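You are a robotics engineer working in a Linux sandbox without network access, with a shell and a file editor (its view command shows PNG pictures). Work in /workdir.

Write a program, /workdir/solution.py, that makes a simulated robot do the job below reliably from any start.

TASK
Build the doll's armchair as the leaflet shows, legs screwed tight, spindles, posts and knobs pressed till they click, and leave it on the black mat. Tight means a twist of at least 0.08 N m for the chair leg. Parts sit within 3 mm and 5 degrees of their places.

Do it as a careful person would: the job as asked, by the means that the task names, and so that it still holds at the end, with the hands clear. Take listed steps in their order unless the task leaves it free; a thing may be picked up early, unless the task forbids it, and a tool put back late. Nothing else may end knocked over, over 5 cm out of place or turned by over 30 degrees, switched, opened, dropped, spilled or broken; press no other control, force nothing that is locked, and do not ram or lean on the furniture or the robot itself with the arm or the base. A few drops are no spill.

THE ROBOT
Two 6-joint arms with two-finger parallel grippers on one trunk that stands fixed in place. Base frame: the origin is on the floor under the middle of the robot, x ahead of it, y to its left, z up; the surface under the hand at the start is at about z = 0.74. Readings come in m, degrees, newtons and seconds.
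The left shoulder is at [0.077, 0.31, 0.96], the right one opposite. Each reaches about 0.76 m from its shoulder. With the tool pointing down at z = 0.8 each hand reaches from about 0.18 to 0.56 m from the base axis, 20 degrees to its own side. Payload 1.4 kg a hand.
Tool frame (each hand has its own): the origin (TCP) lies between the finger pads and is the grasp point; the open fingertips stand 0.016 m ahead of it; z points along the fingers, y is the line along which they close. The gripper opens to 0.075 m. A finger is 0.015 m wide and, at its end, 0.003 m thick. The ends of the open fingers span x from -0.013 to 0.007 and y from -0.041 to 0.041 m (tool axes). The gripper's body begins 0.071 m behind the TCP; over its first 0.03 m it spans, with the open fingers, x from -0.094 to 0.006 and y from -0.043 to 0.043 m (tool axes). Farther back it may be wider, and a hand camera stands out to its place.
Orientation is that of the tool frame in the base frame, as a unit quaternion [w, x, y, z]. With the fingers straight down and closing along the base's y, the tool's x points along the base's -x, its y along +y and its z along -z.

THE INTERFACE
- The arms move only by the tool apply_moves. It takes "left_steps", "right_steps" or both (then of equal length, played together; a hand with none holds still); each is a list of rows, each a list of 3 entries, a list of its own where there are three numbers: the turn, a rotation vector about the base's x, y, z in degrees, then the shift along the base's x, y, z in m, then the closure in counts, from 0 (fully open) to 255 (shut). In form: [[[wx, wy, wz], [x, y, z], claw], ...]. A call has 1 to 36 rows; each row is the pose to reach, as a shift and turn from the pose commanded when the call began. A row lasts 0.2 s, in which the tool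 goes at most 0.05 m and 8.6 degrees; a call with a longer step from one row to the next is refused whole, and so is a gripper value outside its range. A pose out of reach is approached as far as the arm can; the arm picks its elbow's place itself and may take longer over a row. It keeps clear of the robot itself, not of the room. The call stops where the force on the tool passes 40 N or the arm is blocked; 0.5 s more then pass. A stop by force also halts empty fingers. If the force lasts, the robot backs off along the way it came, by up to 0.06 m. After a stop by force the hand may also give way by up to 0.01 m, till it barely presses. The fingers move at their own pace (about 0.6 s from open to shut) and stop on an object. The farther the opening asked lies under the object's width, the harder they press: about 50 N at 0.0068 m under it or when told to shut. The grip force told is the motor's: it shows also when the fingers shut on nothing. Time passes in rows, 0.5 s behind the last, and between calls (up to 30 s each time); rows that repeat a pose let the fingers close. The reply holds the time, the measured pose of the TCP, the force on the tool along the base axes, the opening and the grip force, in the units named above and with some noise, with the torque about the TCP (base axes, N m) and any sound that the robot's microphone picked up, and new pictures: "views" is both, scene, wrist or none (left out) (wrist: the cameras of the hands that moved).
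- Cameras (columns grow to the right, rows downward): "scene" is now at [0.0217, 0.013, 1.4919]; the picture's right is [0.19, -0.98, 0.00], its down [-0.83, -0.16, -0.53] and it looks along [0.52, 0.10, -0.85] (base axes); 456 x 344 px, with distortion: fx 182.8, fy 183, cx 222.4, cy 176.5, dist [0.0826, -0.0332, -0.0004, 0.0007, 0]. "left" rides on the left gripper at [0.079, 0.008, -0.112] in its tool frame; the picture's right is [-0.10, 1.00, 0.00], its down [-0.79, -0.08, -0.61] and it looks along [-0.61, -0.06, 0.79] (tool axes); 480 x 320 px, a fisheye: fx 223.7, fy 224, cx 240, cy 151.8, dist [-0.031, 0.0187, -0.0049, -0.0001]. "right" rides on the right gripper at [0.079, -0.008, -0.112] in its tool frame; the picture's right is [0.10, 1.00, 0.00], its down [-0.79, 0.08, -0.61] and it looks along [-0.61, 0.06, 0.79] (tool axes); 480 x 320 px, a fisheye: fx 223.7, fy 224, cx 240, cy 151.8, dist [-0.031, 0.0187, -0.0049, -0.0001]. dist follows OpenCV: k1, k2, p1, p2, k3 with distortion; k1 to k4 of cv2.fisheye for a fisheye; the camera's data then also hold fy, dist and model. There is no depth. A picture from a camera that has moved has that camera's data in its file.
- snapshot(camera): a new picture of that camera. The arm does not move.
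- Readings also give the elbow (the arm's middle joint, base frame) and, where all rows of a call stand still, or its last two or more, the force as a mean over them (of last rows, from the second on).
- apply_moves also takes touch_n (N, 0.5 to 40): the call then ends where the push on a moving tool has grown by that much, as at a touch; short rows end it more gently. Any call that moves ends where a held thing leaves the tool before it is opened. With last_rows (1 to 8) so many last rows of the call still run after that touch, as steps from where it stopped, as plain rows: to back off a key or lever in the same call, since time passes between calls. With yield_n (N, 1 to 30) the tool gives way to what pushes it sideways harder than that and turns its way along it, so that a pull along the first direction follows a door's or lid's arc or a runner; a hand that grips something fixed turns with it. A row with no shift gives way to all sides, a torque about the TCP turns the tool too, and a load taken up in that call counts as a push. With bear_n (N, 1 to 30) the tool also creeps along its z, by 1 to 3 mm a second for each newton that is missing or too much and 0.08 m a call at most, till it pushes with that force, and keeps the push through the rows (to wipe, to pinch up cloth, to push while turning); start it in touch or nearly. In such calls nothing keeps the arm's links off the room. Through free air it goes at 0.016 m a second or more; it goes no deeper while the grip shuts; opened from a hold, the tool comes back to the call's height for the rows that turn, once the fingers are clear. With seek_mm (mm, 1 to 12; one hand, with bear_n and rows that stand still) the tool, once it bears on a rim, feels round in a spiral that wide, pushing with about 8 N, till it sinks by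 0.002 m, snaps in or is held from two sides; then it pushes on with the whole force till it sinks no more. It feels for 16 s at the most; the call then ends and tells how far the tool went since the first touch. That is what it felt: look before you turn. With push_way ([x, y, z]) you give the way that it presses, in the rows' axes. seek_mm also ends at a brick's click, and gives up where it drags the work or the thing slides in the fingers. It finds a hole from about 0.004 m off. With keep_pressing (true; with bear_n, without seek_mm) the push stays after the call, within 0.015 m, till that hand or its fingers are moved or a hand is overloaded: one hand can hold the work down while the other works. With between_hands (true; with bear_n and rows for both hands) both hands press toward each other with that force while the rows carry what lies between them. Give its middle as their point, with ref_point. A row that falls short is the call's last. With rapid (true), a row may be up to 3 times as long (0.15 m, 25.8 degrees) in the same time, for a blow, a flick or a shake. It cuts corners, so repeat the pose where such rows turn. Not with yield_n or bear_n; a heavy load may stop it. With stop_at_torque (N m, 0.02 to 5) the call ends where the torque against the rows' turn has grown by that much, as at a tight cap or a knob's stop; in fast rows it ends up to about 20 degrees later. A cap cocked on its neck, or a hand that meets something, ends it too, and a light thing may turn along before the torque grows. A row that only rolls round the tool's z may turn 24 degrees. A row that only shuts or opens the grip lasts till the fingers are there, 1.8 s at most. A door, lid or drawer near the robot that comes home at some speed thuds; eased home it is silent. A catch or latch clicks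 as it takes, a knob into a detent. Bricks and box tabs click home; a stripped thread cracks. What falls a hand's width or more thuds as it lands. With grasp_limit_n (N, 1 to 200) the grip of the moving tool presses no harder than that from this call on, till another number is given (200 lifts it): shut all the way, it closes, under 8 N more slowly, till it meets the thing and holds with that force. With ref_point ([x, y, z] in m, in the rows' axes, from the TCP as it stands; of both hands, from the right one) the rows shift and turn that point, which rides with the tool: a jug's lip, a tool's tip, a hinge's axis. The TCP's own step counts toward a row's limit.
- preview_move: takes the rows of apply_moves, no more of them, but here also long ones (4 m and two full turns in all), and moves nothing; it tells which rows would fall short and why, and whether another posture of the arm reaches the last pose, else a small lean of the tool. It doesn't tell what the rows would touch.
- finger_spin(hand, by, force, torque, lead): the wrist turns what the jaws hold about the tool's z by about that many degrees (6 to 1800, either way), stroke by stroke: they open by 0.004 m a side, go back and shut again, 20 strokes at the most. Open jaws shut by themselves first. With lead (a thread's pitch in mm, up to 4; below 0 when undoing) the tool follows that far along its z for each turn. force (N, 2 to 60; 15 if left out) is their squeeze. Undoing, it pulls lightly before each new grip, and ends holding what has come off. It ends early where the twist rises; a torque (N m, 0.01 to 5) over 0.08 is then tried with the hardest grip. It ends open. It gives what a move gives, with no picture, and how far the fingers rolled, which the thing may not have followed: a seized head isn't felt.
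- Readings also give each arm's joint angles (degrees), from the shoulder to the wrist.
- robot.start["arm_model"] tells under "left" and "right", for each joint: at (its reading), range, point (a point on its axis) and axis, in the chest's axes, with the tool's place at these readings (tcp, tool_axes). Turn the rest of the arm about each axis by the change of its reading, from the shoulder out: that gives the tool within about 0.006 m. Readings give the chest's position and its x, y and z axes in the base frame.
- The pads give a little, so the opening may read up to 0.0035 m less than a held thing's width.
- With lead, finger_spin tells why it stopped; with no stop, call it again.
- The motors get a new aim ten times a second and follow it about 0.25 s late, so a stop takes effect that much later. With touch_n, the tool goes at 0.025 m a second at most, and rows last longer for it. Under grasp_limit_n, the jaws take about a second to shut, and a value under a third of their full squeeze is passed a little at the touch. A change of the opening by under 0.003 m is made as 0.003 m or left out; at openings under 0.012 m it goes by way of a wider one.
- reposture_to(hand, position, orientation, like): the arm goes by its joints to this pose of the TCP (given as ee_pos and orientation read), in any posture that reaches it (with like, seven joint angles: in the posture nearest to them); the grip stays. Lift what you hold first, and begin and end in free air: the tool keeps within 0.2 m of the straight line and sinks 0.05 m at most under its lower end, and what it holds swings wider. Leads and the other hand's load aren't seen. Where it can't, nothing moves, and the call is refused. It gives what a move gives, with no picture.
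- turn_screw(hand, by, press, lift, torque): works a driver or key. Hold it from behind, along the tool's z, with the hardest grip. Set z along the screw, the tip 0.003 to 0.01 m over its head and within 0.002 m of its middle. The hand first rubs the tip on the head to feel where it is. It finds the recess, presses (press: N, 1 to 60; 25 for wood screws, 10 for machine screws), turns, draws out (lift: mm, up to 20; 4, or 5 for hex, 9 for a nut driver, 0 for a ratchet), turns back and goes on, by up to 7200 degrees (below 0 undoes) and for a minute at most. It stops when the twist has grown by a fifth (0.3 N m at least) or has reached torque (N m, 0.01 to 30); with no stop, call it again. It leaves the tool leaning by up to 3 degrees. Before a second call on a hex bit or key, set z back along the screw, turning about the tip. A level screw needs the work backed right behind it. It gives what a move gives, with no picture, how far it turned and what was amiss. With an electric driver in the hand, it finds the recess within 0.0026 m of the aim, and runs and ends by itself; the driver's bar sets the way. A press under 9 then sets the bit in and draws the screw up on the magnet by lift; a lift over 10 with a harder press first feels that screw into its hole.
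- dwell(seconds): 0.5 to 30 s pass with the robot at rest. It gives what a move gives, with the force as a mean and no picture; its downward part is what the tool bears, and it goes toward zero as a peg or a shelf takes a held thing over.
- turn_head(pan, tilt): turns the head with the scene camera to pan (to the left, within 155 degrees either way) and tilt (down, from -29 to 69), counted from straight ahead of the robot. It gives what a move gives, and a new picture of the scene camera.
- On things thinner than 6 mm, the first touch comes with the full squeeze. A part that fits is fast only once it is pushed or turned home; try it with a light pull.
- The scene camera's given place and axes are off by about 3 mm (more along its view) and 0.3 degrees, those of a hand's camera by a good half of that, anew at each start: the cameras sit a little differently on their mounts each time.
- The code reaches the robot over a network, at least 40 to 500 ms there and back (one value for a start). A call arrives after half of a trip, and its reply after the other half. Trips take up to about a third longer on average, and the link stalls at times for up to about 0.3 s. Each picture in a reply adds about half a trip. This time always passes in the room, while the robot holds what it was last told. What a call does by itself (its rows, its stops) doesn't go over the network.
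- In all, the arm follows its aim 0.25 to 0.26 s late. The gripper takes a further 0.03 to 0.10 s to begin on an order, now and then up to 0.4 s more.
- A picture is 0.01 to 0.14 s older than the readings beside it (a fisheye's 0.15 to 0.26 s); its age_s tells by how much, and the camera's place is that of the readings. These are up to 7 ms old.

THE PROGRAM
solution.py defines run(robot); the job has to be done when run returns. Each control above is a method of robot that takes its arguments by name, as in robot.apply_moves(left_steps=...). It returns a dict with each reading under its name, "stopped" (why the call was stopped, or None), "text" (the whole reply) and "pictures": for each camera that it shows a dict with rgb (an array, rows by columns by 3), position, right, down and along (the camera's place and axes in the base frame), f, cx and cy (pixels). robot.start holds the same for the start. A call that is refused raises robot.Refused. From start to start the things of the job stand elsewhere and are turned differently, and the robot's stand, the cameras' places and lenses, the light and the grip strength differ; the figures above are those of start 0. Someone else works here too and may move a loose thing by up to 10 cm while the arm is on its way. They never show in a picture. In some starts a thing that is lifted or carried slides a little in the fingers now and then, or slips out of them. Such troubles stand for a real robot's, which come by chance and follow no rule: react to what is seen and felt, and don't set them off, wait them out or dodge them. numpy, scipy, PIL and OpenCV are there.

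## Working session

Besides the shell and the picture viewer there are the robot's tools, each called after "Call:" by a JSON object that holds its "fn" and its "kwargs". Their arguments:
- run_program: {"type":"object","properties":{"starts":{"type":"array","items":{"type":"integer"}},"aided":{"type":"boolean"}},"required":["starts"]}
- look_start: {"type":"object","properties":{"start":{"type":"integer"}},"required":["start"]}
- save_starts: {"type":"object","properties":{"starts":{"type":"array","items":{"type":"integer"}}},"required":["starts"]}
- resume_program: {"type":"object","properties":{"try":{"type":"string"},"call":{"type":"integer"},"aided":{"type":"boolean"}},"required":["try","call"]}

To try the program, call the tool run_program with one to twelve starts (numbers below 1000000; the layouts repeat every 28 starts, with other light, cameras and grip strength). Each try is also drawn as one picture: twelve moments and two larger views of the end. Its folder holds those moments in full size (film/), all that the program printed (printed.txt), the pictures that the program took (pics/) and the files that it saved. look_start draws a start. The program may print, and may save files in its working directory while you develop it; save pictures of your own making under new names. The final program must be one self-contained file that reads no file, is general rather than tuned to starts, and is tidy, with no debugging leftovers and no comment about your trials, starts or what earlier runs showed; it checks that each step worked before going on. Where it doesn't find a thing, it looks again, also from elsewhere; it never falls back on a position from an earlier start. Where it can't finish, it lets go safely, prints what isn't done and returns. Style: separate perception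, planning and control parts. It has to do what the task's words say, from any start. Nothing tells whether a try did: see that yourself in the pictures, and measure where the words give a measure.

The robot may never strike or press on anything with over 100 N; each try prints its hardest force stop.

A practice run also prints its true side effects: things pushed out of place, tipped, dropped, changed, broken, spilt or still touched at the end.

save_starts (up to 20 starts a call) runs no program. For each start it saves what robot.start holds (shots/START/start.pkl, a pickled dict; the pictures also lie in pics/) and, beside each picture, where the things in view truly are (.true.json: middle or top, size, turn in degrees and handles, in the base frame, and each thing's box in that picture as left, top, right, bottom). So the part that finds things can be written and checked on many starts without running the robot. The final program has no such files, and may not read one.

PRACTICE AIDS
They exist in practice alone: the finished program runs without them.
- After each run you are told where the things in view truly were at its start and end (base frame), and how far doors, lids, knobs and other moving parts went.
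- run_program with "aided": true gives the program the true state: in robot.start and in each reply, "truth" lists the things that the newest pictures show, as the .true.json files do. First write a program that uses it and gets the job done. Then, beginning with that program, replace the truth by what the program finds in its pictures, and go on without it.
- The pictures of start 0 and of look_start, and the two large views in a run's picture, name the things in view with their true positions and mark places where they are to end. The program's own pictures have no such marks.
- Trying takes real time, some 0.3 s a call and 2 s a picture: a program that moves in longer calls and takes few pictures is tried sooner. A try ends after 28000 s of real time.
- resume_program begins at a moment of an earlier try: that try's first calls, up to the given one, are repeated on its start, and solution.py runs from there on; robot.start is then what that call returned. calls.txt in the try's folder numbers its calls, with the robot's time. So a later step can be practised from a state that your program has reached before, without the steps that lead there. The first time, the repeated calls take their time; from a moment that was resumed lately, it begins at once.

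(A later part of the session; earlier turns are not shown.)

Call:
{"fn": "run_program", "kwargs": {"starts": [112,113,115,118,120,121,122,123,124,125,127,128]}}

```text
start 112: the program ran to its end; ended at 2034 s after 840 calls; force stops 0; side effects: none; picture: runs/021_start112/film.png
truly, at the start (base frame, m): black mat top [0.43, -0.012, 0.742], turned -90.0 degrees; chair seat middle [0.429, -0.013, 0.757], turned 90.0 degrees; chair arm middle [0.588, -0.006, 0.747], turned 4.0 degrees; chair arm middle [0.378, 0.165, 0.747], turned -130.0 degrees; crest rail middle [0.247, -0.083, 0.753], turned -99.0 degrees; chair leg middle [0.54, 0.327, 0.796], turned 90.0 degrees; chair leg middle [0.54, 0.271, 0.796], turned 90.0 degrees; chair leg middle [0.54, 0.215, 0.796], turned 90.0 degrees; chair leg middle [0.54, 0.159, 0.796], turned 90.0 degrees; dark back spindle middle [0.43, -0.202, 0.826], turned -90.0 degrees; dark back spindle middle [0.43, -0.247, 0.826], turned -90.0 degrees; dark back spindle middle [0.43, -0.293, 0.826], turned -90.0 degrees; tall back post middle [0.54, -0.296, 0.84], turned -90.0 degrees; tall back post middle [0.54, -0.345, 0.84], turned -90.0 degrees; short arm post middle [0.54, -0.2, 0.789], turned -90.0 degrees; short arm post middle [0.54, -0.248, 0.789], turned -90.0 degrees
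truly, at the end (base frame, m): chair seat middle [0.396, 0.01, 0.846], turned -106.0 degrees; chair arm middle [0.383, -0.052, 0.922], turned -106.0 degrees; chair arm middle [0.418, 0.071, 0.922], turned -106.0 degrees; crest rail middle [0.447, -0.004, 1.007], turned -106.0 degrees; chair leg middle [0.326, -0.037, 0.792], turned -106.0 degrees; chair leg middle [0.36, 0.087, 0.792], turned -136.0 degrees; chair leg middle [0.436, -0.067, 0.792], turned -45.0 degrees; dark back spindle middle [0.455, 0.025, 0.926], turned -32.0 degrees; dark back spindle middle [0.447, -0.004, 0.926], turned -2.0 degrees; dark back spindle middle [0.439, -0.033, 0.926], turned -21.0 degrees; tall back post middle [0.464, 0.058, 0.94], turned 29.0 degrees; tall back post middle [0.43, -0.066, 0.94], turned -31.0 degrees; short arm post middle [0.379, 0.081, 0.889], turned -30.0 degrees; short arm post middle [0.345, -0.042, 0.889], turned -31.0 degrees; acorn knob middle [0.43, -0.066, 1.034], turned 98.0 degrees; acorn knob middle [0.464, 0.058, 1.034], turned 135.0 degrees
-0.7 -0.8 -0.2] F [-0.2  0.8  1.1] M [0.   0.05 0.08] w 36.9 miss [ 1.8 -0.8  0.8] [ 0.2 -0.4 -0.5]
[816 1981s w2977]   settle True [0.9 0.6 1.4]
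[817 1982s w2978] ##  took left  knob held [0.356 0.441 0.749] x-157 z[ 0.93  0.38 -0.  ] lean 0 w 17.9
[818 1984s w2981] left [0.3581 0.4414 0.797 ] q [ 23.  36. 102.  46.   1.   3.] lag [ 0.2 -1.   0.3 -0.  -0.8 -0.2] F [ 0.  -0.5 -1.4] M [ 0.05 -0.05 -0.01] w 17.9 miss [3.1 1.3 2.6] [ 0.1 -0.1 -0. ]
[822 1993s w2996] look 0.72/496 0.80/244 | l  r[-0.07 -0.01  0.03] t[-1.9 -0.5  0.1] | r  r[-0.22  0.06  0.05] t[-1.   0.3 -0. ] | knob 0.67 r[ 0.68  0.58 -0.42] t[-0.   0.  -0.5] | seat 0.74 r[-0.06  0.01  0.49] t[-0.6 -0.2 -0.2]
[823 1996s w2999] left [0.4572 0.067  1.0469] q [-22.   2. 133. -43. -23.   0.] lag [-0.9  0.7  1.1 -1.4  0.6 -0.9] F [-0.2 -0.7  2.4] M [ 0.08  0.06 -0.05] w 17.9 miss [-1.3 -0.4 -1.8] [-0.   0.6 -0.3]
[825 1996s w3002] look 0.83/584 0.81/236 | l  r[-0.03  0.03 -0.17] t[ 0.5 -0.4 -0.2] | r  r[-0.06 -0.04 -0.02] t[-0.5 -0.1 -0.2] | knob 0.72 r[-0.56  0.46  0.64] t[-0.1  0.   0.2] | seat 0.82 r[ 0.03  0.01 -0.1 ] t[-0.   0.2 -0.2]
[827 1999s w3005]   settle True knob pins [[-0.5, 0.2, 13.8]] tilt [-0.1  0.4  0.1] F [ 0.1  0.5 -2. ] click False
[828 2002s w3011] left [0.4574 0.0676 1.0366] q [-22.   4. 135. -48. -24.   1.] lag [-0.7  0.9  0.8 -1.  -0.1 -0.4] F [0.2 0.3 1. ] M [ 0.06  0.06 -0.08] w 17.9 miss [-1.2  0.2  0.2] [ 0.  -0.1  0.1]
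[828 2002s w3011]   rel knob pins [[-0.9, -0.7, 5.2]] tilt [ 0.1 -0.   0.1] F [0.2 0.3 1. ] click False
[828 2002s w3011] ##  engaged 12.0 knob pins [[-0.9, -0.7, 5.2]] tilt [ 0.1 -0.   0.1] F [0.2 0.3 1. ] click False
[829 2004s w3015] left [0.4577 0.0675 1.0338] q [-22.   5. 136. -50. -24.   1.] lag [-0.3  1.   0.9 -0.4 -0.7 -0.6] F [-1.2 -0.1  1.2] M [0.03 0.08 0.07] w 17.9 miss [-0.8  0.1  3.4] [-0.3 -0.7  0. ]
[829 2004s w3015]   rel knob pins [[-0.5, -0.5, 2.5]] tilt [ 0.3 -0.7  0. ] F [-1.2 -0.1  1.2] click False
[830 2011s w3035] apply_moves heard: snap
[830 2011s w3035] ##   push 19.0 knob pins [[-0.9, -0.6, 1.1]] tilt [ 0.2 -1.2 -0. ] F [-1.6  0.3  0.4] click True 
[833 2018s w3045] left [0.421  0.1088 1.0321] q [-16.  -5. 147. -53. -29.   0.] lag [-0.1 -0.5  0.8 -0.3 -0.6 -1. ] F [ 3.2 -1.7 -1.1] M [0.01 0.04 0.04] w 29.6 miss [0.  3.  1.6] [-0.2 -0.4  0.4]
[833 2018s w3045] CHECKPOINT ## mounted knob
[838 2032s w3059] look 0.85/806 | seat 0.77 r[-0.04 -0.04 -0.08] t[0.5 0.2 0. ]
[840 2034s w3061] ## undone []
[840 2034s w3061] ## END cpu 215

start 113: the program ran to its end; ended at 1874 s after 813 calls; force stops 0; side effects: none; picture: runs/021_start113/film.png
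truly, at the start (base frame, m): black mat top [0.38, 0.138, 0.742], turned -90.0 degrees; chair seat middle [0.398, 0.124, 0.757], turned 91.0 degrees; chair arm middle [0.379, 0.354, 0.747], turned 14.0 degrees; chair arm middle [0.258, 0.428, 0.747], turned 19.0 degrees; crest rail middle [0.361, -0.236, 0.753], turned -166.0 degrees; chair leg middle [0.49, 0.477, 0.796], turned 90.0 degrees; chair leg middle [0.49, 0.421, 0.796], turned 90.0 degrees; chair leg middle [0.49, 0.365, 0.796], turned 90.0 degrees; chair leg middle [0.49, 0.309, 0.796], turned 90.0 degrees; dark back spindle middle [0.38, -0.052, 0.826], turned -90.0 degrees; dark back spindle middle [0.38, -0.097, 0.826], turned -90.0 degrees; dark back spindle middle [0.38, -0.143, 0.826], turned -90.0 degrees; tall back post middle [0.49, -0.146, 0.84], turned -90.0 degrees; tall back post middle [0.49, -0.195, 0.84], turned -90.0 degrees; short arm post middle [0.49, -0.05, 0.789], turned -90.0 degrees; short arm post middle [0.49, -0.098, 0.789], turned -90.0 degrees
truly, at the end (base frame, m): chair seat middle [0.371, 0.115, 0.846], turned -165.0 degrees; chair arm middle [0.31, 0.094, 0.922], turned -165.0 degrees; chair arm middle [0.434, 0.127, 0.922], turned -165.0 degrees; crest rail middle [0.384, 0.064, 1.007], turned -165.0 degrees; chair leg middle [0.295, 0.152, 0.792], turned -150.0 degrees; chair leg middle [0.324, 0.042, 0.792], turned 135.0 degrees; dark back spindle middle [0.413, 0.072, 0.926], turned -30.0 degrees; dark back spindle middle [0.384, 0.064, 0.926], turned 0.0 degrees; dark back spindle middle [0.355, 0.056, 0.926], turned -90.0 degrees; tall back post middle [0.446, 0.08, 0.94], turned -120.0 degrees; tall back post middle [0.322, 0.047, 0.94], turned -89.0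 degrees; short arm post middle [0.423, 0.165, 0.889], turned -75.0 degrees; short arm post middle [0.3, 0.132, 0.889], turned -60.0 degrees; acorn knob middle [0.446, 0.08, 1.034], turned 131.0 degrees; acorn knob middle [0.322, 0.047, 1.034], turned 152.0 degrees; dark segment middle [0.395, -0.685, 0.75], turned -176.0 degrees
[-0.  -0.2 -0.1]
[795 1816s w2750]   settle True knob pins [[0.3, -0.4, 15.5]] tilt [-0.1 -0.1  0. ] F [ 0.  -3.   0.5] click False
[796 1818s w2755] left [0.3156 0.0514 1.0415] q [-55. -29. 161. -50.  22.   2.] lag [ 0.3  0.8  0.4  0.6 -0.7 -0.1] F [-1.6  0.4  2.1] M [0.1  0.06 0.01] w 17.7 miss [ 0.5 -1.3  5.9] [-1.1 -0.6 -0.1]
[796 1818s w2755]   rel knob pins [[1.3, -1.0, 11.1]] tilt [-0.6 -1.1 -0.1] F [-1.6  0.4  2.1] click False
[796 1818s w2755] ##   landed 12.0 knob pins [[1.3, -1.0, 11.1]] tilt [-0.6 -1.1 -0.1] F [-1.6  0.4  2.1] click False
[798 1831s w2790] left [0.3133 0.051  1.0329] q [-56. -29. 161. -48.  22.   2.] lag [ 0.3 -0.6  0.1 -1.  -0.2  0.1] F [ 1.9 -2.2  3.2] M [0.12 0.06 0.01] w 17.7 miss [-1.8 -1.6 -4.7] [ 1.1  0.4 -0.3]
[798 1831s w2790]   rel knob pins [[-0.9, -2.2, 2.2]] tilt [ 0.7  0.9 -0.3] F [ 1.9 -2.2  3.2] click False
[798 1831s w2790] ##   scrubbed knob pins [[-0.9, -2.2, 2.2]] tilt [ 0.7  0.9 -0.3] F [ 1.9 -2.2  3.2] click False
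[798 1831s w2790] ##  engaged 12.0 knob pins [[-0.9, -2.2, 2.2]] tilt [ 0.7  0.9 -0.3] F [ 1.9 -2.2  3.2] click False
[799 1833s w2798] left [0.3141 0.0502 1.0334] q [-55. -27. 162. -52.  21.   2.] lag [ 0.5  0.8  0.3  0.3 -0.3 -0.7] F [-0.9 -1.7  3.4] M [0.15 0.05 0.09] w 17.7 miss [-1.1 -2.4  3.8] [-0.4 -0.6 -0.7]
[799 1833s w2798]   rel knob pins [[0.5, -2.7, 2.9]] tilt [-0.1 -0.7 -0.7] F [-0.9 -1.7  3.4] click False
[800 1838s w2809] apply_moves left hand out of reach, approached as far as the arm can: row 17 (row 17: the arm would meet the robot's body; short by 0.009 m and 2.0 degrees) | heard: snap | stopped in row 18 (left hand): the arm was blocked; the commanded pose is now the measured one
[800 1838s w2809] ##   push 19.0 knob pins [[0.4, -4.0, -0.4]] tilt [-0.6 -0.8 -0.7] F [-1.7  2.1  2.8] click True stopped in row 18 (left hand): the arm was blocked; the commanded pose is now the measured one
[803 1847s w2826] left [0.2677 0.0798 1.0136] q [-64. -46. 170. -38.  29.   1.] lag [-0.3  0.  -0.2 -1.6  0.3  1.4] F [ 2.8 -1.2  0.6] M [-0.08 -0.02 -0.06] w 29.7 miss [ -1.7   1.4 -10.4] [ 1.5  1.6 -0.2]
[803 1847s w2826] CHECKPOINT ## mounted knob
[805 1855s w2833] left [0.2256 0.1096 1.0241] q [-78. -68. 167.  -9.  43.  -1.] lag [-0.1  0.2 -1.1 -2.7  0.   1.9] F [ 1.7 -0.9 -1.7] M [-0.04 -0.03  0.  ] w 29.7 miss [-1.7  2.5 -7.9] [ 1.5  1.4 -0.1]
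[811 1871s w2847] look 0.86/622 | seat 0.78 r[-0.05 -0.    0.08] t[ 1.9 -1.7  0. ]
[813 1874s w2849] ## undone []
[813 1874s w2849] ## END cpu 184

start 115: the program ran to its end; ended at 2034 s after 885 calls; force stops 0; side effects: none; picture: runs/021_start115/film.png
truly, at the start (base frame, m): black mat top [0.43, -0.012, 0.742], turned -90.0 degrees; chair seat middle [0.42, -0.006, 0.757], turned 94.0 degrees; chair arm middle [0.388, 0.298, 0.747], turned 114.0 degrees; chair arm middle [0.351, 0.179, 0.747], turned 131.0 degrees; crest rail middle [0.358, -0.37, 0.753], turned -111.0 degrees; chair leg middle [0.54, 0.327, 0.796], turned 90.0 degrees; chair leg middle [0.54, 0.271, 0.796], turned 90.0 degrees; chair leg middle [0.54, 0.215, 0.796], turned 90.0 degrees; chair leg middle [0.54, 0.159, 0.796], turned 90.0 degrees; dark back spindle middle [0.43, -0.202, 0.826], turned -90.0 degrees; dark back spindle middle [0.43, -0.247, 0.826], turned -90.0 degrees; dark back spindle middle [0.43, -0.293, 0.826], turned -90.0 degrees; tall back post middle [0.54, -0.296, 0.84], turned -90.0 degrees; tall back post middle [0.54, -0.345, 0.84], turned -90.0 degrees; short arm post middle [0.54, -0.2, 0.789], turned -90.0 degrees; short arm post middle [0.54, -0.248, 0.789], turned -90.0 degrees
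truly, at the end (base frame, m): chair seat middle [0.403, 0.009, 0.846], turned -106.0 degrees; chair arm middle [0.425, 0.069, 0.922], turned -106.0 degrees; chair arm middle [0.389, -0.053, 0.922], turned -106.0 degrees; crest rail middle [0.453, -0.006, 1.007], turned -106.0 degrees; chair leg middle [0.332, -0.037, 0.792], turned -107.0 degrees; chair leg middle [0.368, 0.086, 0.792], turned -134.0 degrees; chair leg middle [0.441, -0.069, 0.792], turned -47.0 degrees; dark back spindle middle [0.462, 0.023, 0.926], turned -47.0 degrees; dark back spindle middle [0.454, -0.006, 0.926], turned -1.0 degrees; dark back spindle middle [0.445, -0.034, 0.926], turned -10.0 degrees; tall back post middle [0.472, 0.056, 0.94], turned -2.0 degrees; tall back post middle [0.436, -0.067, 0.94], turned -32.0 degrees; short arm post middle [0.387, 0.081, 0.889], turned -32.0 degrees; short arm post middle [0.351, -0.042, 0.889], turned -31.0 degrees; acorn knob middle [0.472, 0.056, 1.034], turned 77.0 degrees; acorn knob middle [0.436, -0.067, 1.034], turned -110.0 degrees
 -0.3 -0.4  0.3] F [-1.8 -0.7  3. ] M [-0.04 -0.05  0.07] w 35.7 miss [-0.6 -0.2  1.2] [ 0.1 -0.2 -0. ]
[861 1982s w3063]   settle True [-0.6 -0.2  1.2]
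[862 1983s w3065] ##  took left  knob held [0.292 0.252 0.749] x162 z[ 0.9  -0.29 -0.34] lean 20 w 17.6
[863 1986s w3069] left [0.2913 0.2519 0.7932] q [-16.  34. 113.  50.   4.   3.] lag [ 0.2 -0.4 -0.9  0.7 -0.1  0.3] F [ 0.  -0.1 -2.1] M [-0.03 -0.03  0.03] w 17.6 miss [-0.2 -0.  -0.4] [-0. -0. -0.]
[867 1995s w3089] look 0.71/532 0.88/262 | l  r[-0.14  0.56 -0.35] t[ 0.7 -0.8 -1.5] | r  r[-0.25  0.34  0.06] t[0.3 0.7 0.2] | knob 0.63 r[0.99 0.64 0.58] t[ 1.8  0.2 -0. ] | seat 0.78 r[ 0.01 -0.07 -0.  ] t[ 1.8 -0.5 -0.1]
[868 1998s w3094] left [0.46   0.0655 1.0446] q [-24.  -0. 137. -51. -20.  -2.] lag [ 0.4  0.6  0.3 -0.3 -0.6 -0.4] F [-1.1 -0.5  2.3] M [0.03 0.05 0.03] w 17.6 miss [ 0.1 -1.8 -0.7] [-0.   0.1  0. ]
[870 1998s w3097] look 0.79/584 0.87/250 | l  r[-0.07  0.14 -0.07] t[ 0.7 -0.2 -0.7] | r  r[-0.12 -0.11 -0.  ] t[-0.2 -0.2 -0.1] | knob 0.65 r[-0.91  0.46  0.3 ] t[-1.1 -0.1 -0.5] | seat 0.83 r[-0.   -0.07  0.05] t[0.4 0.3 0.1]
[872 2001s w3102]   settle True knob pins [[-0.2, 0.4, 15.0]] tilt [ 0.2 -0.  -0.2] F [ 1.1 -2.6 -0.2] click False
[873 2003s w3108] left [0.461  0.0664 1.0344] q [-24.   2. 139. -56. -20.  -1.] lag [-0.3  0.7  0.   0.4 -0.1 -0.3] F [0.1 1.2 2.3] M [ 0.06  0.04 -0.03] w 17.6 miss [ 0.2 -0.4  0.5] [-0.3 -0.3  0.2]
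[873 2003s w3108]   rel knob pins [[0.5, -0.0, 5.6]] tilt [ 0.1 -0.4  0.2] F [0.1 1.2 2.3] click False
[873 2003s w3108] ##  engaged 12.0 knob pins [[0.5, -0.0, 5.6]] tilt [ 0.1 -0.4  0.2] F [0.1 1.2 2.3] click False
[874 2005s w3113] left [0.4608 0.0665 1.0311] q [-24.   3. 139. -58. -20.  -1.] lag [ 0.3  0.9  0.   0.6 -0.8  0.3] F [ 0.  -0.5  2.9] M [0.04 0.07 0.  ] w 17.6 miss [ 0.1 -0.3  3.2] [-0.4 -0.8  0.2]
[874 2005s w3113]   rel knob pins [[0.4, -0.1, 2.3]] tilt [ 0.3 -0.8  0.2] F [ 0.  -0.5  2.9] click False
[875 2012s w3137] apply_moves heard: snap
[875 2012s w3137] ##   push 19.0 knob pins [[0.2, -0.9, 1.6]] tilt [ 0.5 -0.7 -0.2] F [-0.7  0.2  0.7] click True 
[878 2019s w3147] left [0.4245 0.1036 1.0279] q [-19.  -7. 149. -57. -26.  -1.] lag [ 0.4 -0.7  0.3  0.7 -0.5 -0.3] F [ 2.  -2.5 -0.6] M [ 0.06 -0.04  0.01] w 29.6 miss [ 0.3 -1.2 -0.2] [-0.1  0.1 -0.1]
[878 2019s w3147] CHECKPOINT ## mounted knob
[883 2032s w3159] look 0.82/819 | seat 0.75 r[-0.    0.02 -0.66] t[ 1.9 -0.1  0.1]
[885 2034s w3161] ## undone []
[885 2034s w3161] ## END cpu 265

start 118: the program ran to its end; ended at 1652 s after 752 calls; force stops 0; side effects: none; picture: runs/021_start118/film.png
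truly, at the start (base frame, m): black mat top [0.43, 0.088, 0.742], turned -90.0 degrees; chair seat middle [0.412, 0.083, 0.757], turned 96.0 degrees; chair arm middle [0.264, 0.179, 0.747], turned 177.0 degrees; chair arm middle [0.489, 0.511, 0.747], turned -44.0 degrees; crest rail middle [0.377, -0.291, 0.753], turned 126.0 degrees; chair leg middle [0.54, 0.427, 0.796], turned 90.0 degrees; chair leg middle [0.54, 0.371, 0.796], turned 90.0 degrees; chair leg middle [0.54, 0.315, 0.796], turned 90.0 degrees; chair leg middle [0.54, 0.259, 0.796], turned 90.0 degrees; dark back spindle middle [0.43, -0.102, 0.826], turned -90.0 degrees; dark back spindle middle [0.43, -0.147, 0.826], turned -90.0 degrees; dark back spindle middle [0.43, -0.193, 0.826], turned -90.0 degrees; tall back post middle [0.54, -0.196, 0.84], turned -90.0 degrees; tall back post middle [0.54, -0.245, 0.84], turned -90.0 degrees; short arm post middle [0.54, -0.1, 0.789], turned -90.0 degrees; short arm post middle [0.54, -0.148, 0.789], turned -90.0 degrees
truly, at the end (base frame, m): chair seat middle [0.428, 0.083, 0.846], turned -135.0 degrees; chair arm middle [0.477, 0.125, 0.922], turned -135.0 degrees; chair arm middle [0.386, 0.035, 0.922], turned -135.0 degrees; crest rail middle [0.465, 0.046, 1.007], turned -135.0 degrees; chair leg middle [0.344, 0.077, 0.792], turned -121.0 degrees; chair leg middle [0.424, -0.004, 0.792], turned 180.0 degrees; dark back spindle middle [0.487, 0.067, 0.926], turned -59.0 degrees; dark back spindle middle [0.465, 0.046, 0.926], turned -45.0 degrees; dark back spindle middle [0.444, 0.024, 0.926], turned -58.0 degrees; tall back post middle [0.511, 0.091, 0.94], turned -30.0 degrees; tall back post middle [0.42, 0.0, 0.94], turned -46.0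 degrees; short arm post middle [0.449, 0.153, 0.889], turned -45.0 degrees; short arm post middle [0.358, 0.063, 0.889], turned -60.0 degrees; acorn knob middle [0.511, 0.091, 1.034], turned 164.0 degrees; acorn knob middle [0.42, 0.0, 1.034], turned 128.0 degrees; red finial middle [0.37, 0.695, 0.751], turned -90.0 degrees
 -0.4] F [-0.1  1.3  2.8] M [ 0.03  0.05 -0.02] w 36.7 miss [-2.4  0.4 -0.2] [0.3 0.5 0.1]
[725 1595s w2611]   settle True [-0.6 -0.8 -0.3]
[726 1596s w2612] ##  took left  knob held [0.31  0.345 0.749] x96 z[-0.11  0.99  0.  ] lean 30 w 17.9
[727 1599s w2616] left [0.3114 0.3483 0.7951] q [ 36.  30. 126.  38. -25. -55.] lag [-0.4  0.1 -0.8  0.2 -0.5 -0.3] F [ 1.5  2.  -2.7] M [ 0.02 -0.07 -0.04] w 17.9 miss [1.8 1.1 0.9] [ 0.1 -0.1  0.1]
[732 1610s w2637] look 0.80/505 0.82/609 | l  r[ 0.17 -0.07  0.11] t[-0.1  0.9 -0.5] | r  r[-0.09  0.01  0.2 ] t[-0.5 -0.6 -0.5] | knob 0.82 r[-0.57  4.32  0.39] t[-0.7 -0.1  0.1] | seat 0.79 r[ 0.04 -0.03  0.16] t[0.  0.1 0.1]
[733 1614s w2643] left [0.412  0.0067 1.0502] q [-38.  -3. 113.   3.  -6.   4.] lag [ 0.3  0.9 -0.2  0.1 -0.4  0.5] F [ 1.4 -1.1  2.3] M [0.04 0.08 0.06] w 17.9 miss [ 0.6 -0.7 -0.7] [-0.1 -0.2  0.1]
[735 1614s w2646] look 0.75/554 0.78/606 | l  r[ 0.02 -0.15  0.23] t[-0.7  0.4 -0.7] | r  r[ 0.06  0.02 -0.  ] t[ 0.1 -0.4  0.4] | knob 0.69 r[-0.88 -1.74 -1.65] t[ 0.4 -0.5 -0.3] | seat 0.75 r[0.01 0.08 0.05] t[-0.3  0.5  0.1]
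[739 1620s w2652]   settle False knob pins [[0.0, -0.2, 14.7]] tilt [-0.2  0.1  0.2] F [ 2.1 -3.2  1.7] click False
[740 1622s w2656] left [0.4119 0.0078 1.0415] q [-39.  -2. 113.   4.  -4.   4.] lag [ 0.3  1.1  0.  -0.2 -0.7  0.5] F [-0.3  0.7  0.6] M [-0.02  0.   -0.04] w 17.9 miss [ 0.2 -0.1  2. ] [-0.2 -0.3  0.1]
[740 1622s w2656]   rel knob pins [[0.3, 0.1, 7.1]] tilt [ 0.  -0.3  0.1] F [-0.3  0.7  0.6] click False
[740 1622s w2656] ##  engaged 12.0 knob pins [[0.3, 0.1, 7.1]] tilt [ 0.  -0.3  0.1] F [-0.3  0.7  0.6] click False
[741 1624s w2660] left [0.4127 0.0065 1.0376] q [-39.  -2. 114.   2.  -4.   4.] lag [ 0.3  1.4  0.2  0.1 -0.5  0.5] F [-2.   1.6  1.1] M [-0.02  0.06  0.06] w 17.9 miss [ 1.  -1.3  4.1] [-0.5 -0.6 -0.1]
[741 1624s w2660]   rel knob pins [[1.8, -0.2, 3.2]] tilt [ 0.  -0.8 -0.1] F [-2.   1.6  1.1] click False
[742 1631s w2679] apply_moves heard: snap
[742 1631s w2679] ##   push 19.0 knob pins [[1.7, -0.3, 1.9]] tilt [ 0.1 -0.7 -0.1] F [-3.3  3.3  0.4] click True 
[745 1637s w2689] left [0.3788 0.0362 1.0624] q [-39. -13. 118.   8.  -4.   4.] lag [ 0.6  0.1 -0.1  1.2 -0.9  0.8] F [ 1.9 -2.3  0.9] M [-0.05 -0.06  0.06] w 29.8 miss [-0.1 -2.6  2.2] [-0.6 -0.4  0.1]
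[745 1637s w2689] CHECKPOINT ## mounted knob
[750 1650s w2699] look 0.80/796 | seat 0.71 r[-0.04 -0.04  0.5 ] t[ 1.5 -1.1  0.1]
[752 1652s w2701] ## undone []
[752 1652s w2702] ## END cpu 175

start 120: the program ran to its end; ended at 1951 s after 864 calls; force stops 0; side effects: none; picture: runs/021_start120/film.png
truly, at the start (base frame, m): black mat top [0.38, 0.088, 0.742], turned -90.0 degrees; chair seat middle [0.4, 0.086, 0.757], turned 82.0 degrees; chair arm middle [0.21, 0.152, 0.747], turned 177.0 degrees; chair arm middle [0.386, 0.41, 0.747], turned -175.0 degrees; crest rail middle [0.365, -0.293, 0.753], turned -12.0 degrees; chair leg middle [0.49, 0.427, 0.796], turned 90.0 degrees; chair leg middle [0.49, 0.371, 0.796], turned 90.0 degrees; chair leg middle [0.49, 0.315, 0.796], turned 90.0 degrees; chair leg middle [0.49, 0.259, 0.796], turned 90.0 degrees; dark back spindle middle [0.38, -0.102, 0.826], turned -90.0 degrees; dark back spindle middle [0.38, -0.147, 0.826], turned -90.0 degrees; dark back spindle middle [0.38, -0.193, 0.826], turned -90.0 degrees; tall back post middle [0.49, -0.196, 0.84], turned -90.0 degrees; tall back post middle [0.49, -0.245, 0.84], turned -90.0 degrees; short arm post middle [0.49, -0.1, 0.789], turned -90.0 degrees; short arm post middle [0.49, -0.148, 0.789], turned -90.0 degrees
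truly, at the end (base frame, m): chair seat middle [0.362, 0.078, 0.846], turned -89.0 degrees; chair arm middle [0.368, 0.014, 0.922], turned -90.0 degrees; chair arm middle [0.366, 0.141, 0.922], turned -89.0 degrees; crest rail middle [0.415, 0.078, 1.007], turned 91.0 degrees; chair leg middle [0.306, 0.141, 0.792], turned -74.0 degrees; chair leg middle [0.308, 0.013, 0.792], turned -164.0 degrees; dark back spindle middle [0.415, 0.108, 0.926], turned -42.0 degrees; dark back spindle middle [0.415, 0.078, 0.926], turned -15.0 degrees; dark back spindle middle [0.416, 0.048, 0.926], turned -29.0 degrees; tall back post middle [0.414, 0.142, 0.94], turned -60.0 degrees; tall back post middle [0.416, 0.014, 0.94], turned -29.0 degrees; short arm post middle [0.326, 0.141, 0.889], turned -15.0 degrees; short arm post middle [0.328, 0.013, 0.889], turned -29.0 degrees; acorn knob middle [0.416, 0.014, 1.034], turned 142.0 degrees; acorn knob middle [0.414, 0.142, 1.034], turned 145.0 degrees; red finial middle [0.32, 0.695, 0.751], turned -90.0 degrees
 | r  r[ 0.09 -0.11 -0.06] t[-1.1 -0.6 -0.5] | knob 0.66 r[ 0.59 -0.81  1.73] t[-0.4  0.4 -0.5] | seat 0.77 r[-0.18  0.09  0.6 ] t[-0.8 -1.2 -0.4]
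[843 1898s w2919] left [0.4054 0.1397 1.0447] q [-19. -20. 151. -38. -10.  -2.] lag [ 0.8  0.5  0.5 -0.7 -1.1 -0.3] F [-0.6  0.7  3.3] M [ 0.08  0.1  -0.01] w 17.8 miss [ 2.3 -2.5 -1.3] [ 0.2  0.6 -0.1]
[845 1898s w2922] look 0.79/622 0.81/284 | l  r[ 0.08 -0.11  0.04] t[ 0.3  0.  -0.5] | r  r[-0.05  0.01 -0.02] t[ 0.2 -0.2  0.1] | knob 0.61 r[-0.41  0.15 -0.68] t[ 0.3 -0.2  0.2] | seat 0.81 r[-0.13  0.1   0.01] t[ 0.  -0.3  0. ]
[849 1903s w2930]   settle False knob pins [[0.7, 0.7, 14.1]] tilt [ 0.2  0.2 -0.1] F [ 2.1 -1.8 -0.4] click False
[850 1906s w2936] left [0.4059 0.1417 1.0387] q [-19. -18. 153. -43. -10.  -2.] lag [-0.2  0.7  0.5  0.5  0.1 -0.4] F [-0.9  1.   3.4] M [0.03 0.1  0.  ] w 17.8 miss [ 2.8 -0.9  5.3] [-0.3 -0.9 -0.1]
[850 1906s w2936]   rel knob pins [[3.0, 0.6, 10.4]] tilt [ 0.2 -0.9 -0.1] F [-0.9  1.   3.4] click False
[850 1906s w2936] ##   landed 12.0 knob pins [[3.0, 0.6, 10.4]] tilt [ 0.2 -0.9 -0.1] F [-0.9  1.   3.4] click False
[852 1917s w2963] left [0.4054 0.1445 1.0306] q [-20. -19. 153. -41.  -8.  -2.] lag [ 0.5 -0.4  0.2 -1.  -2.   0.1] F [ 3.3 -0.5  4.3] M [ 0.05  0.07 -0.04] w 17.6 miss [ 2.3  1.9 -4.9] [0.1 1.2 1.1]
[852 1917s w2963]   rel knob pins [[0.9, 2.9, 1.9]] tilt [-0.5  1.1  1.1] F [ 3.3 -0.5  4.3] click False
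[852 1917s w2963] ##   scrubbed knob pins [[0.9, 2.9, 1.9]] tilt [-0.5  1.1  1.1] F [ 3.3 -0.5  4.3] click False
[852 1917s w2963] ##  engaged 12.0 knob pins [[0.9, 2.9, 1.9]] tilt [-0.5  1.1  1.1] F [ 3.3 -0.5  4.3] click False
[853 1919s w2970] left [0.4074 0.144  1.0312] q [-20. -17. 154. -45.  -8.  -2.] lag [ 0.5  0.6  0.5  0.2 -2.   0.6] F [-2.   0.4  2.7] M [0.03 0.11 0.01] w 17.6 miss [4.3 1.5 3.7] [-0.2 -0.6  1.1]
[853 1919s w2970]   rel knob pins [[3.1, 3.6, 2.8]] tilt [ 0.2 -0.6  1.1] F [-2.   0.4  2.7] click False
[854 1927s w2994] apply_moves heard: snap
[854 1927s w2994] ##   push 19.0 knob pins [[2.1, 2.6, 1.4]] tilt [ 0.3 -0.7  0.8] F [0.1 1.1 0. ] click True 
[857 1935s w3005] left [0.3595 0.1678 1.0314] q [-17. -35. 163. -37. -11.  -2.] lag [ 1.2  0.1 -0.2  1.4 -1.7  0.6] F [ 2.  -1.2  0. ] M [-0.02 -0.07  0.04] w 29.7 miss [-0.5 -1.8  2.4] [-0.2 -0.6  0.1]
[857 1935s w3005] CHECKPOINT ## mounted knob
[862 1948s w3017] look 0.86/672 | seat 0.79 r[-0.02  0.04 -0.25] t[3.1 1.8 0.2]
[864 1951s w3018] ## undone []
[864 1951s w3018] ## END cpu 225

start 121: the program ran to its end; ended at 1869 s after 824 calls; force stops 0; side effects: none; picture: runs/021_start121/film.png
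truly, at the start (base frame, m): black mat top [0.43, 0.038, 0.742], turned -90.0 degrees; chair seat middle [0.446, 0.036, 0.757], turned 82.0 degrees; chair arm middle [0.483, 0.317, 0.747], turned -6.0 degrees; chair arm middle [0.455, 0.454, 0.747], turned -95.0 degrees; crest rail middle [0.305, -0.203, 0.753], turned -130.0 degrees; chair leg middle [0.54, 0.377, 0.796], turned 90.0 degrees; chair leg middle [0.54, 0.321, 0.796], turned 90.0 degrees; chair leg middle [0.54, 0.265, 0.796], turned 90.0 degrees; chair leg middle [0.54, 0.209, 0.796], turned 90.0 degrees; dark back spindle middle [0.43, -0.152, 0.826], turned -90.0 degrees; dark back spindle middle [0.43, -0.197, 0.826], turned -90.0 degrees; dark back spindle middle [0.43, -0.243, 0.826], turned -90.0 degrees; tall back post middle [0.54, -0.246, 0.84], turned -90.0 degrees; tall back post middle [0.54, -0.295, 0.84], turned -90.0 degrees; short arm post middle [0.54, -0.15, 0.789], turned -90.0 degrees; short arm post middle [0.54, -0.198, 0.789], turned -90.0 degrees
truly, at the end (base frame, m): chair seat middle [0.442, 0.038, 0.846], turned -136.0 degrees; chair arm middle [0.491, 0.079, 0.922], turned -136.0 degrees; chair arm middle [0.399, -0.01, 0.922], turned -135.0 degrees; crest rail middle [0.478, 0.0, 1.007], turned -136.0 degrees; chair leg middle [0.449, 0.122, 0.792], turned -151.0 degrees; chair leg middle [0.357, 0.033, 0.792], turned 149.0 degrees; chair leg middle [0.437, -0.049, 0.792], turned -76.0 degrees; chair leg middle [0.529, 0.04, 0.792], turned -61.0 degrees; dark back spindle middle [0.5, 0.021, 0.926], turned -61.0 degrees; dark back spindle middle [0.479, 0.0, 0.926], turned -43.0 degrees; dark back spindle middle [0.457, -0.021, 0.926], turned -46.0 degrees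; tall back post middle [0.525, 0.044, 0.94], turned -31.0 degrees; tall back post middle [0.433, -0.045, 0.94], turned -46.0 degrees; short arm post middle [0.463, 0.107, 0.889], turned -46.0 degrees; short arm post middle [0.371, 0.018, 0.889], turned -60.0 degrees; acorn knob middle [0.433, -0.045, 1.034], turned -147.0 degrees
0.1] F [-0.6  1.2  3.5] M [ 0.07  0.08 -0.04] w 36.5 miss [0.  1.2 0.9] [-0.1 -0.1  0.2]
[801 1814s w2809]   settle True [0.  1.2 0.9]
[802 1815s w2811] ##  took left  knob held [0.37  0.28  0.749] x-105 z[ 0.24  0.91 -0.34] lean 20 w 17.8
[803 1817s w2814] left [0.3695 0.2798 0.7934] q [ 13.  34. 112.  43. -17. -59.] lag [-0.3 -0.7 -0.4 -0.1 -0.5  0.1] F [-0.1  0.1 -1.7] M [ 0.05 -0.03 -0.03] w 17.8 miss [-0.5 -1.1 -0.5] [-0.1  0.4 -0.1]
[807 1830s w2834] look 0.69/452 0.80/687 | l  r[-0.2   0.31  0.48] t[-1.   0.4  0.4] | r  r[ 0.05 -0.03  0.07] t[-1.   0.5 -1. ] | knob 0.68 r[1.32 0.43 0.2 ] t[0.7 0.3 0.4] | seat 0.76 r[ 0.3  -0.03  0.2 ] t[-0.6  1.  -0.1]
[808 1833s w2837] left [ 0.4226 -0.0461  1.0482] q [-56.  10. 124. -46.  40.  -0.] lag [ 0.   0.7  0.8 -1.2 -0.3  0.3] F [-0.2 -0.4  1.9] M [0.08 0.07 0.  ] w 17.8 miss [-0.  -1.6  0.9] [-0.2 -0.  -0.2]
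[810 1833s w2840] look 0.73/544 0.82/691 | l  r[0.1  0.05 0.03] t[ 0.7 -0.7 -0.5] | r  r[-0.   -0.02 -0.12] t[-0.6 -0.3  0.2] | knob 0.77 r[-0.67  0.11  0.34] t[ 0.2 -0.   0.1] | seat 0.78 r[0.04 0.1  0.14] t[-0.1  0.2  0. ]
[811 1834s w2842]   settle True knob pins [[-0.3, -0.3, 14.5]] tilt [-0.3  0.2  0.2] F [-0.6 -1.9  1.5] click False
[812 1837s w2846] left [ 0.4232 -0.0445  1.036 ] q [-56.  11. 125. -48.  40.   0.] lag [ 0.3  1.   0.9 -1.8 -0.5  1.3] F [-0.8 -0.8  2.2] M [0.04 0.07 0.04] w 17.8 miss [ 0.4 -0.   0.9] [-0.2  0.3  0. ]
[812 1837s w2846]   rel knob pins [[0.4, 0.1, 5.8]] tilt [-0.3  0.2  0. ] F [-0.8 -0.8  2.2] click False
[812 1837s w2846] ##  engaged 12.0 knob pins [[0.4, 0.1, 5.8]] tilt [-0.3  0.2  0. ] F [-0.8 -0.8  2.2] click False
[813 1839s w2851] left [ 0.4231 -0.0451  1.0324] q [-56.  12. 126. -51.  40.   0.] lag [-0.3  1.   0.9 -1.1  0.1  1.1] F [-0.9  2.2  2.9] M [-0.01  0.02 -0.03] w 17.8 miss [ 0.2 -0.6  3.3] [-0.6 -0.2 -0. ]
[813 1839s w2851]   rel knob pins [[0.4, -0.6, 2.3]] tilt [-0.5 -0.4 -0. ] F [-0.9  2.2  2.9] click False
[814 1846s w2870] apply_moves heard: snap
[814 1846s w2870] ##   push 19.0 knob pins [[0.2, -0.5, 1.2]] tilt [-0.2 -0.9 -0.1] F [0.4 0.8 0. ] click True 
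[817 1852s w2880] left [ 0.3722 -0.0307  1.0304] q [-62.   5. 136. -54.  46.   1.] lag [-0.4 -0.5  0.6 -0.8  0.4  0.7] F [ 1.1 -2.7  0.7] M [ 0.04  0.08 -0.02] w 29.8 miss [-0.1 -0.7  0.7] [-0.1 -0.2 -0.2]
[817 1852s w2880] CHECKPOINT ## mounted knob
[822 1866s w2893] look 0.81/819 | seat 0.72 r[-0.06 -0.08 -0.11] t[ 0.3 -0.3 -0. ]
[824 1869s w2895] ## undone []
[824 1869s w2895] ## END cpu 219

start 122: the program ran to its end; ended at 1813 s after 807 calls; force stops 0; side effects: none; picture: runs/021_start122/film.png
truly, at the start (base frame, m): black mat top [0.38, 0.038, 0.742], turned -90.0 degrees; chair seat middle [0.401, 0.059, 0.757], turned 92.0 degrees; chair arm middle [0.372, 0.291, 0.747], turned -99.0 degrees; chair arm middle [0.359, 0.43, 0.747], turned -141.0 degrees; crest rail middle [0.237, -0.154, 0.753], turned 93.0 degrees; chair leg middle [0.49, 0.377, 0.796], turned 90.0 degrees; chair leg middle [0.49, 0.321, 0.796], turned 90.0 degrees; chair leg middle [0.49, 0.265, 0.796], turned 90.0 degrees; chair leg middle [0.49, 0.209, 0.796], turned 90.0 degrees; dark back spindle middle [0.38, -0.152, 0.826], turned -90.0 degrees; dark back spindle middle [0.38, -0.197, 0.826], turned -90.0 degrees; dark back spindle middle [0.38, -0.243, 0.826], turned -90.0 degrees; tall back post middle [0.49, -0.246, 0.84], turned -90.0 degrees; tall back post middle [0.49, -0.295, 0.84], turned -90.0 degrees; short arm post middle [0.49, -0.15, 0.789], turned -90.0 degrees; short arm post middle [0.49, -0.198, 0.789], turned -90.0 degrees
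truly, at the end (base frame, m): chair seat middle [0.364, 0.053, 0.846], turned -104.0 degrees; chair arm middle [0.353, -0.01, 0.922], turned -104.0 degrees; chair arm middle [0.384, 0.114, 0.922], turned -104.0 degrees; crest rail middle [0.416, 0.041, 1.007], turned -104.0 degrees; chair leg middle [0.326, 0.128, 0.792], turned -88.0 degrees; chair leg middle [0.296, 0.004, 0.792], turned -179.0 degrees; dark back spindle middle [0.423, 0.07, 0.926], turned -41.0 degrees; dark back spindle middle [0.416, 0.041, 0.926], turned -2.0 degrees; dark back spindle middle [0.409, 0.011, 0.926], turned -14.0 degrees; tall back post middle [0.431, 0.103, 0.94], turned 31.0 degrees; tall back post middle [0.4, -0.022, 0.94], turned -31.0 degrees; short arm post middle [0.345, 0.124, 0.889], turned -29.0 degrees; short arm post middle [0.315, -0.001, 0.889], turned -43.0 degrees; acorn knob middle [0.431, 0.103, 1.034], turned 138.0 degrees; acorn knob middle [0.4, -0.022, 1.034], turned 135.0 degrees; red finial middle [0.32, 0.645, 0.751], turned -90.0 degrees
 0.5  1.  -0.7] | r  r[0.02 0.   0.02] t[-0.1 -0.1 -1. ] | knob 0.68 r[-0.86  0.24  0.81] t[ 0.3 -0.  -0.4] | seat 0.73 r[-0.11  0.06 -0.02] t[-1.1 -1.1 -0.2]
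[789 1765s w2819] left [0.4243 0.1086 1.0442] q [-19. -15. 148. -45. -24.  -2.] lag [ 0.4  0.9  0.5 -1.  -0.6  0.6] F [-0.5 -0.6  2.4] M [-0.02  0.11  0.06] w 17.8 miss [ 1.1 -0.1 -2.4] [0.2 0.5 0. ]
[791 1765s w2822] look 0.82/612 0.84/338 | l  r[ 0.08  0.03 -0.09] t[ 0.5 -0.3 -0.4] | r  r[-0.01  0.03  0.  ] t[ 0.1 -0.   0.1] | knob 0.75 r[ 0.12 -0.28  0.65] t[0.4 0.1 0.2] | seat 0.82 r[-0.07  0.06  0.02] t[-0.2 -0.1 -0. ]
[792 1767s w2824]   settle True knob pins [[0.2, -0.4, 15.4]] tilt [0.2 0.1 0. ] F [ 5.2 -1.   0.5] click False
[793 1770s w2830] left [0.4248 0.1083 1.0394] q [-19. -14. 149. -49. -25.  -2.] lag [ 0.6  1.1  0.7 -0.1 -0.9 -0.4] F [-2.2  0.2  2.8] M [0.01 0.07 0.02] w 17.8 miss [ 1.9 -0.8  5. ] [-0.3 -0.9  0.1]
[793 1770s w2830]   rel knob pins [[2.0, 0.8, 10.2]] tilt [ 0.4 -0.9  0.1] F [-2.2  0.2  2.8] click False
[793 1770s w2830] ##   landed 12.0 knob pins [[2.0, 0.8, 10.2]] tilt [ 0.4 -0.9  0.1] F [-2.2  0.2  2.8] click False
[795 1780s w2859] left [0.425  0.1107 1.0313] q [-18. -13. 149. -47. -25.  -3.] lag [ 0.2  0.2  0.5 -1.3 -1.   0. ] F [ 2.4 -0.8  3.9] M [-0.03 -0.06  0.06] w 17.8 miss [ 2.1  1.7 -5. ] [0.  1.2 0.6]
[795 1780s w2859]   rel knob pins [[0.3, 2.7, 1.9]] tilt [-0.8  0.9  0.6] F [ 2.4 -0.8  3.9] click False
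[795 1780s w2859] ##   scrubbed knob pins [[0.3, 2.7, 1.9]] tilt [-0.8  0.9  0.6] F [ 2.4 -0.8  3.9] click False
[795 1780s w2859] ##  engaged 12.0 knob pins [[0.3, 2.7, 1.9]] tilt [-0.8  0.9  0.6] F [ 2.4 -0.8  3.9] click False
[796 1783s w2867] left [0.4256 0.1091 1.0325] q [-19. -13. 150. -51. -25.  -2.] lag [-0.1  1.1  0.8 -0.4 -1.2  0.5] F [1.9 2.7 2.9] M [-0.03  0.12 -0.06] w 17.8 miss [2.7 0.1 4.2] [-0.1 -0.8  0.4]
[796 1783s w2867]   rel knob pins [[2.0, 2.0, 3.2]] tilt [ 0.5 -0.6  0.4] F [1.9 2.7 2.9] click False
[797 1790s w2889] apply_moves heard: snap
[797 1790s w2889] ##   push 19.0 knob pins [[1.7, 1.9, 2.1]] tilt [ 1.  -1.   0.6] F [1.1 1.6 3.2] click True 
[800 1798s w2900] left [0.3876 0.1442 1.0314] q [-13. -26. 159. -47. -30.  -2.] lag [ 0.8 -0.3  0.4  1.  -1.  -0.3] F [ 2.8 -1.4  0.1] M [ 0.   -0.08  0.02] w 29.8 miss [ 0.3 -1.   1.4] [-0.  -0.3  0. ]
[800 1798s w2900] CHECKPOINT ## mounted knob
[805 1810s w2912] look 0.83/714 | seat 0.77 r[-0.01  0.03 -0.76] t[2.3 2.3 0.2]
[807 1813s w2914] ## undone []
[807 1813s w2914] ## END cpu 179

start 123: the program ran to its end; ended at 1894 s after 846 calls; force stops 0; side effects: none; picture: runs/021_start123/film.png
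truly, at the start (base frame, m): black mat top [0.33, 0.088, 0.742], turned -90.0 degrees; chair seat middle [0.352, 0.095, 0.757], turned 87.0 degrees; chair arm middle [0.366, 0.305, 0.747], turned 16.0 degrees; chair arm middle [0.203, 0.473, 0.747], turned 21.0 degrees; crest rail middle [0.443, -0.331, 0.753], turned -163.0 degrees; chair leg middle [0.44, 0.427, 0.796], turned 90.0 degrees; chair leg middle [0.44, 0.371, 0.796], turned 90.0 degrees; chair leg middle [0.44, 0.315, 0.796], turned 90.0 degrees; chair leg middle [0.44, 0.259, 0.796], turned 90.0 degrees; dark back spindle middle [0.33, -0.101, 0.826], turned -90.0 degrees; dark back spindle middle [0.33, -0.147, 0.826], turned -90.0 degrees; dark back spindle middle [0.33, -0.193, 0.826], turned -90.0 degrees; tall back post middle [0.44, -0.196, 0.84], turned -90.0 degrees; tall back post middle [0.44, -0.244, 0.84], turned -90.0 degrees; short arm post middle [0.44, -0.1, 0.789], turned -90.0 degrees; short arm post middle [0.44, -0.148, 0.789], turned -90.0 degrees
truly, at the end (base frame, m): chair seat middle [0.353, 0.067, 0.846], turned -165.0 degrees; chair arm middle [0.416, 0.079, 0.922], turned -165.0 degrees; chair arm middle [0.292, 0.046, 0.922], turned -165.0 degrees; crest rail middle [0.367, 0.015, 1.007], turned -165.0 degrees; chair leg middle [0.277, 0.103, 0.792], turned -165.0 degrees; chair leg middle [0.306, -0.007, 0.792], turned 135.0 degrees; dark back spindle middle [0.396, 0.023, 0.926], turned -51.0 degrees; dark back spindle middle [0.367, 0.016, 0.926], turned -81.0 degrees; dark back spindle middle [0.338, 0.008, 0.926], turned -90.0 degrees; tall back post middle [0.428, 0.032, 0.94], turned -14.0 degrees; tall back post middle [0.305, -0.001, 0.94], turned -90.0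 degrees; short arm post middle [0.405, 0.117, 0.889], turned -90.0 degrees; short arm post middle [0.282, 0.084, 0.889], turned -59.0 degrees; acorn knob middle [0.428, 0.032, 1.034], turned 131.0 degrees; acorn knob middle [0.305, -0.001, 1.034], turned 176.0 degrees; red finial middle [0.27, 0.695, 0.751], turned -90.0 degrees
-1.1 -0.3] F [-1.4  1.3  1.1] M [ 0.01  0.04 -0.05] w 38.1 miss [0.9 0.  0.3] [-0.1  0.6 -0.5]
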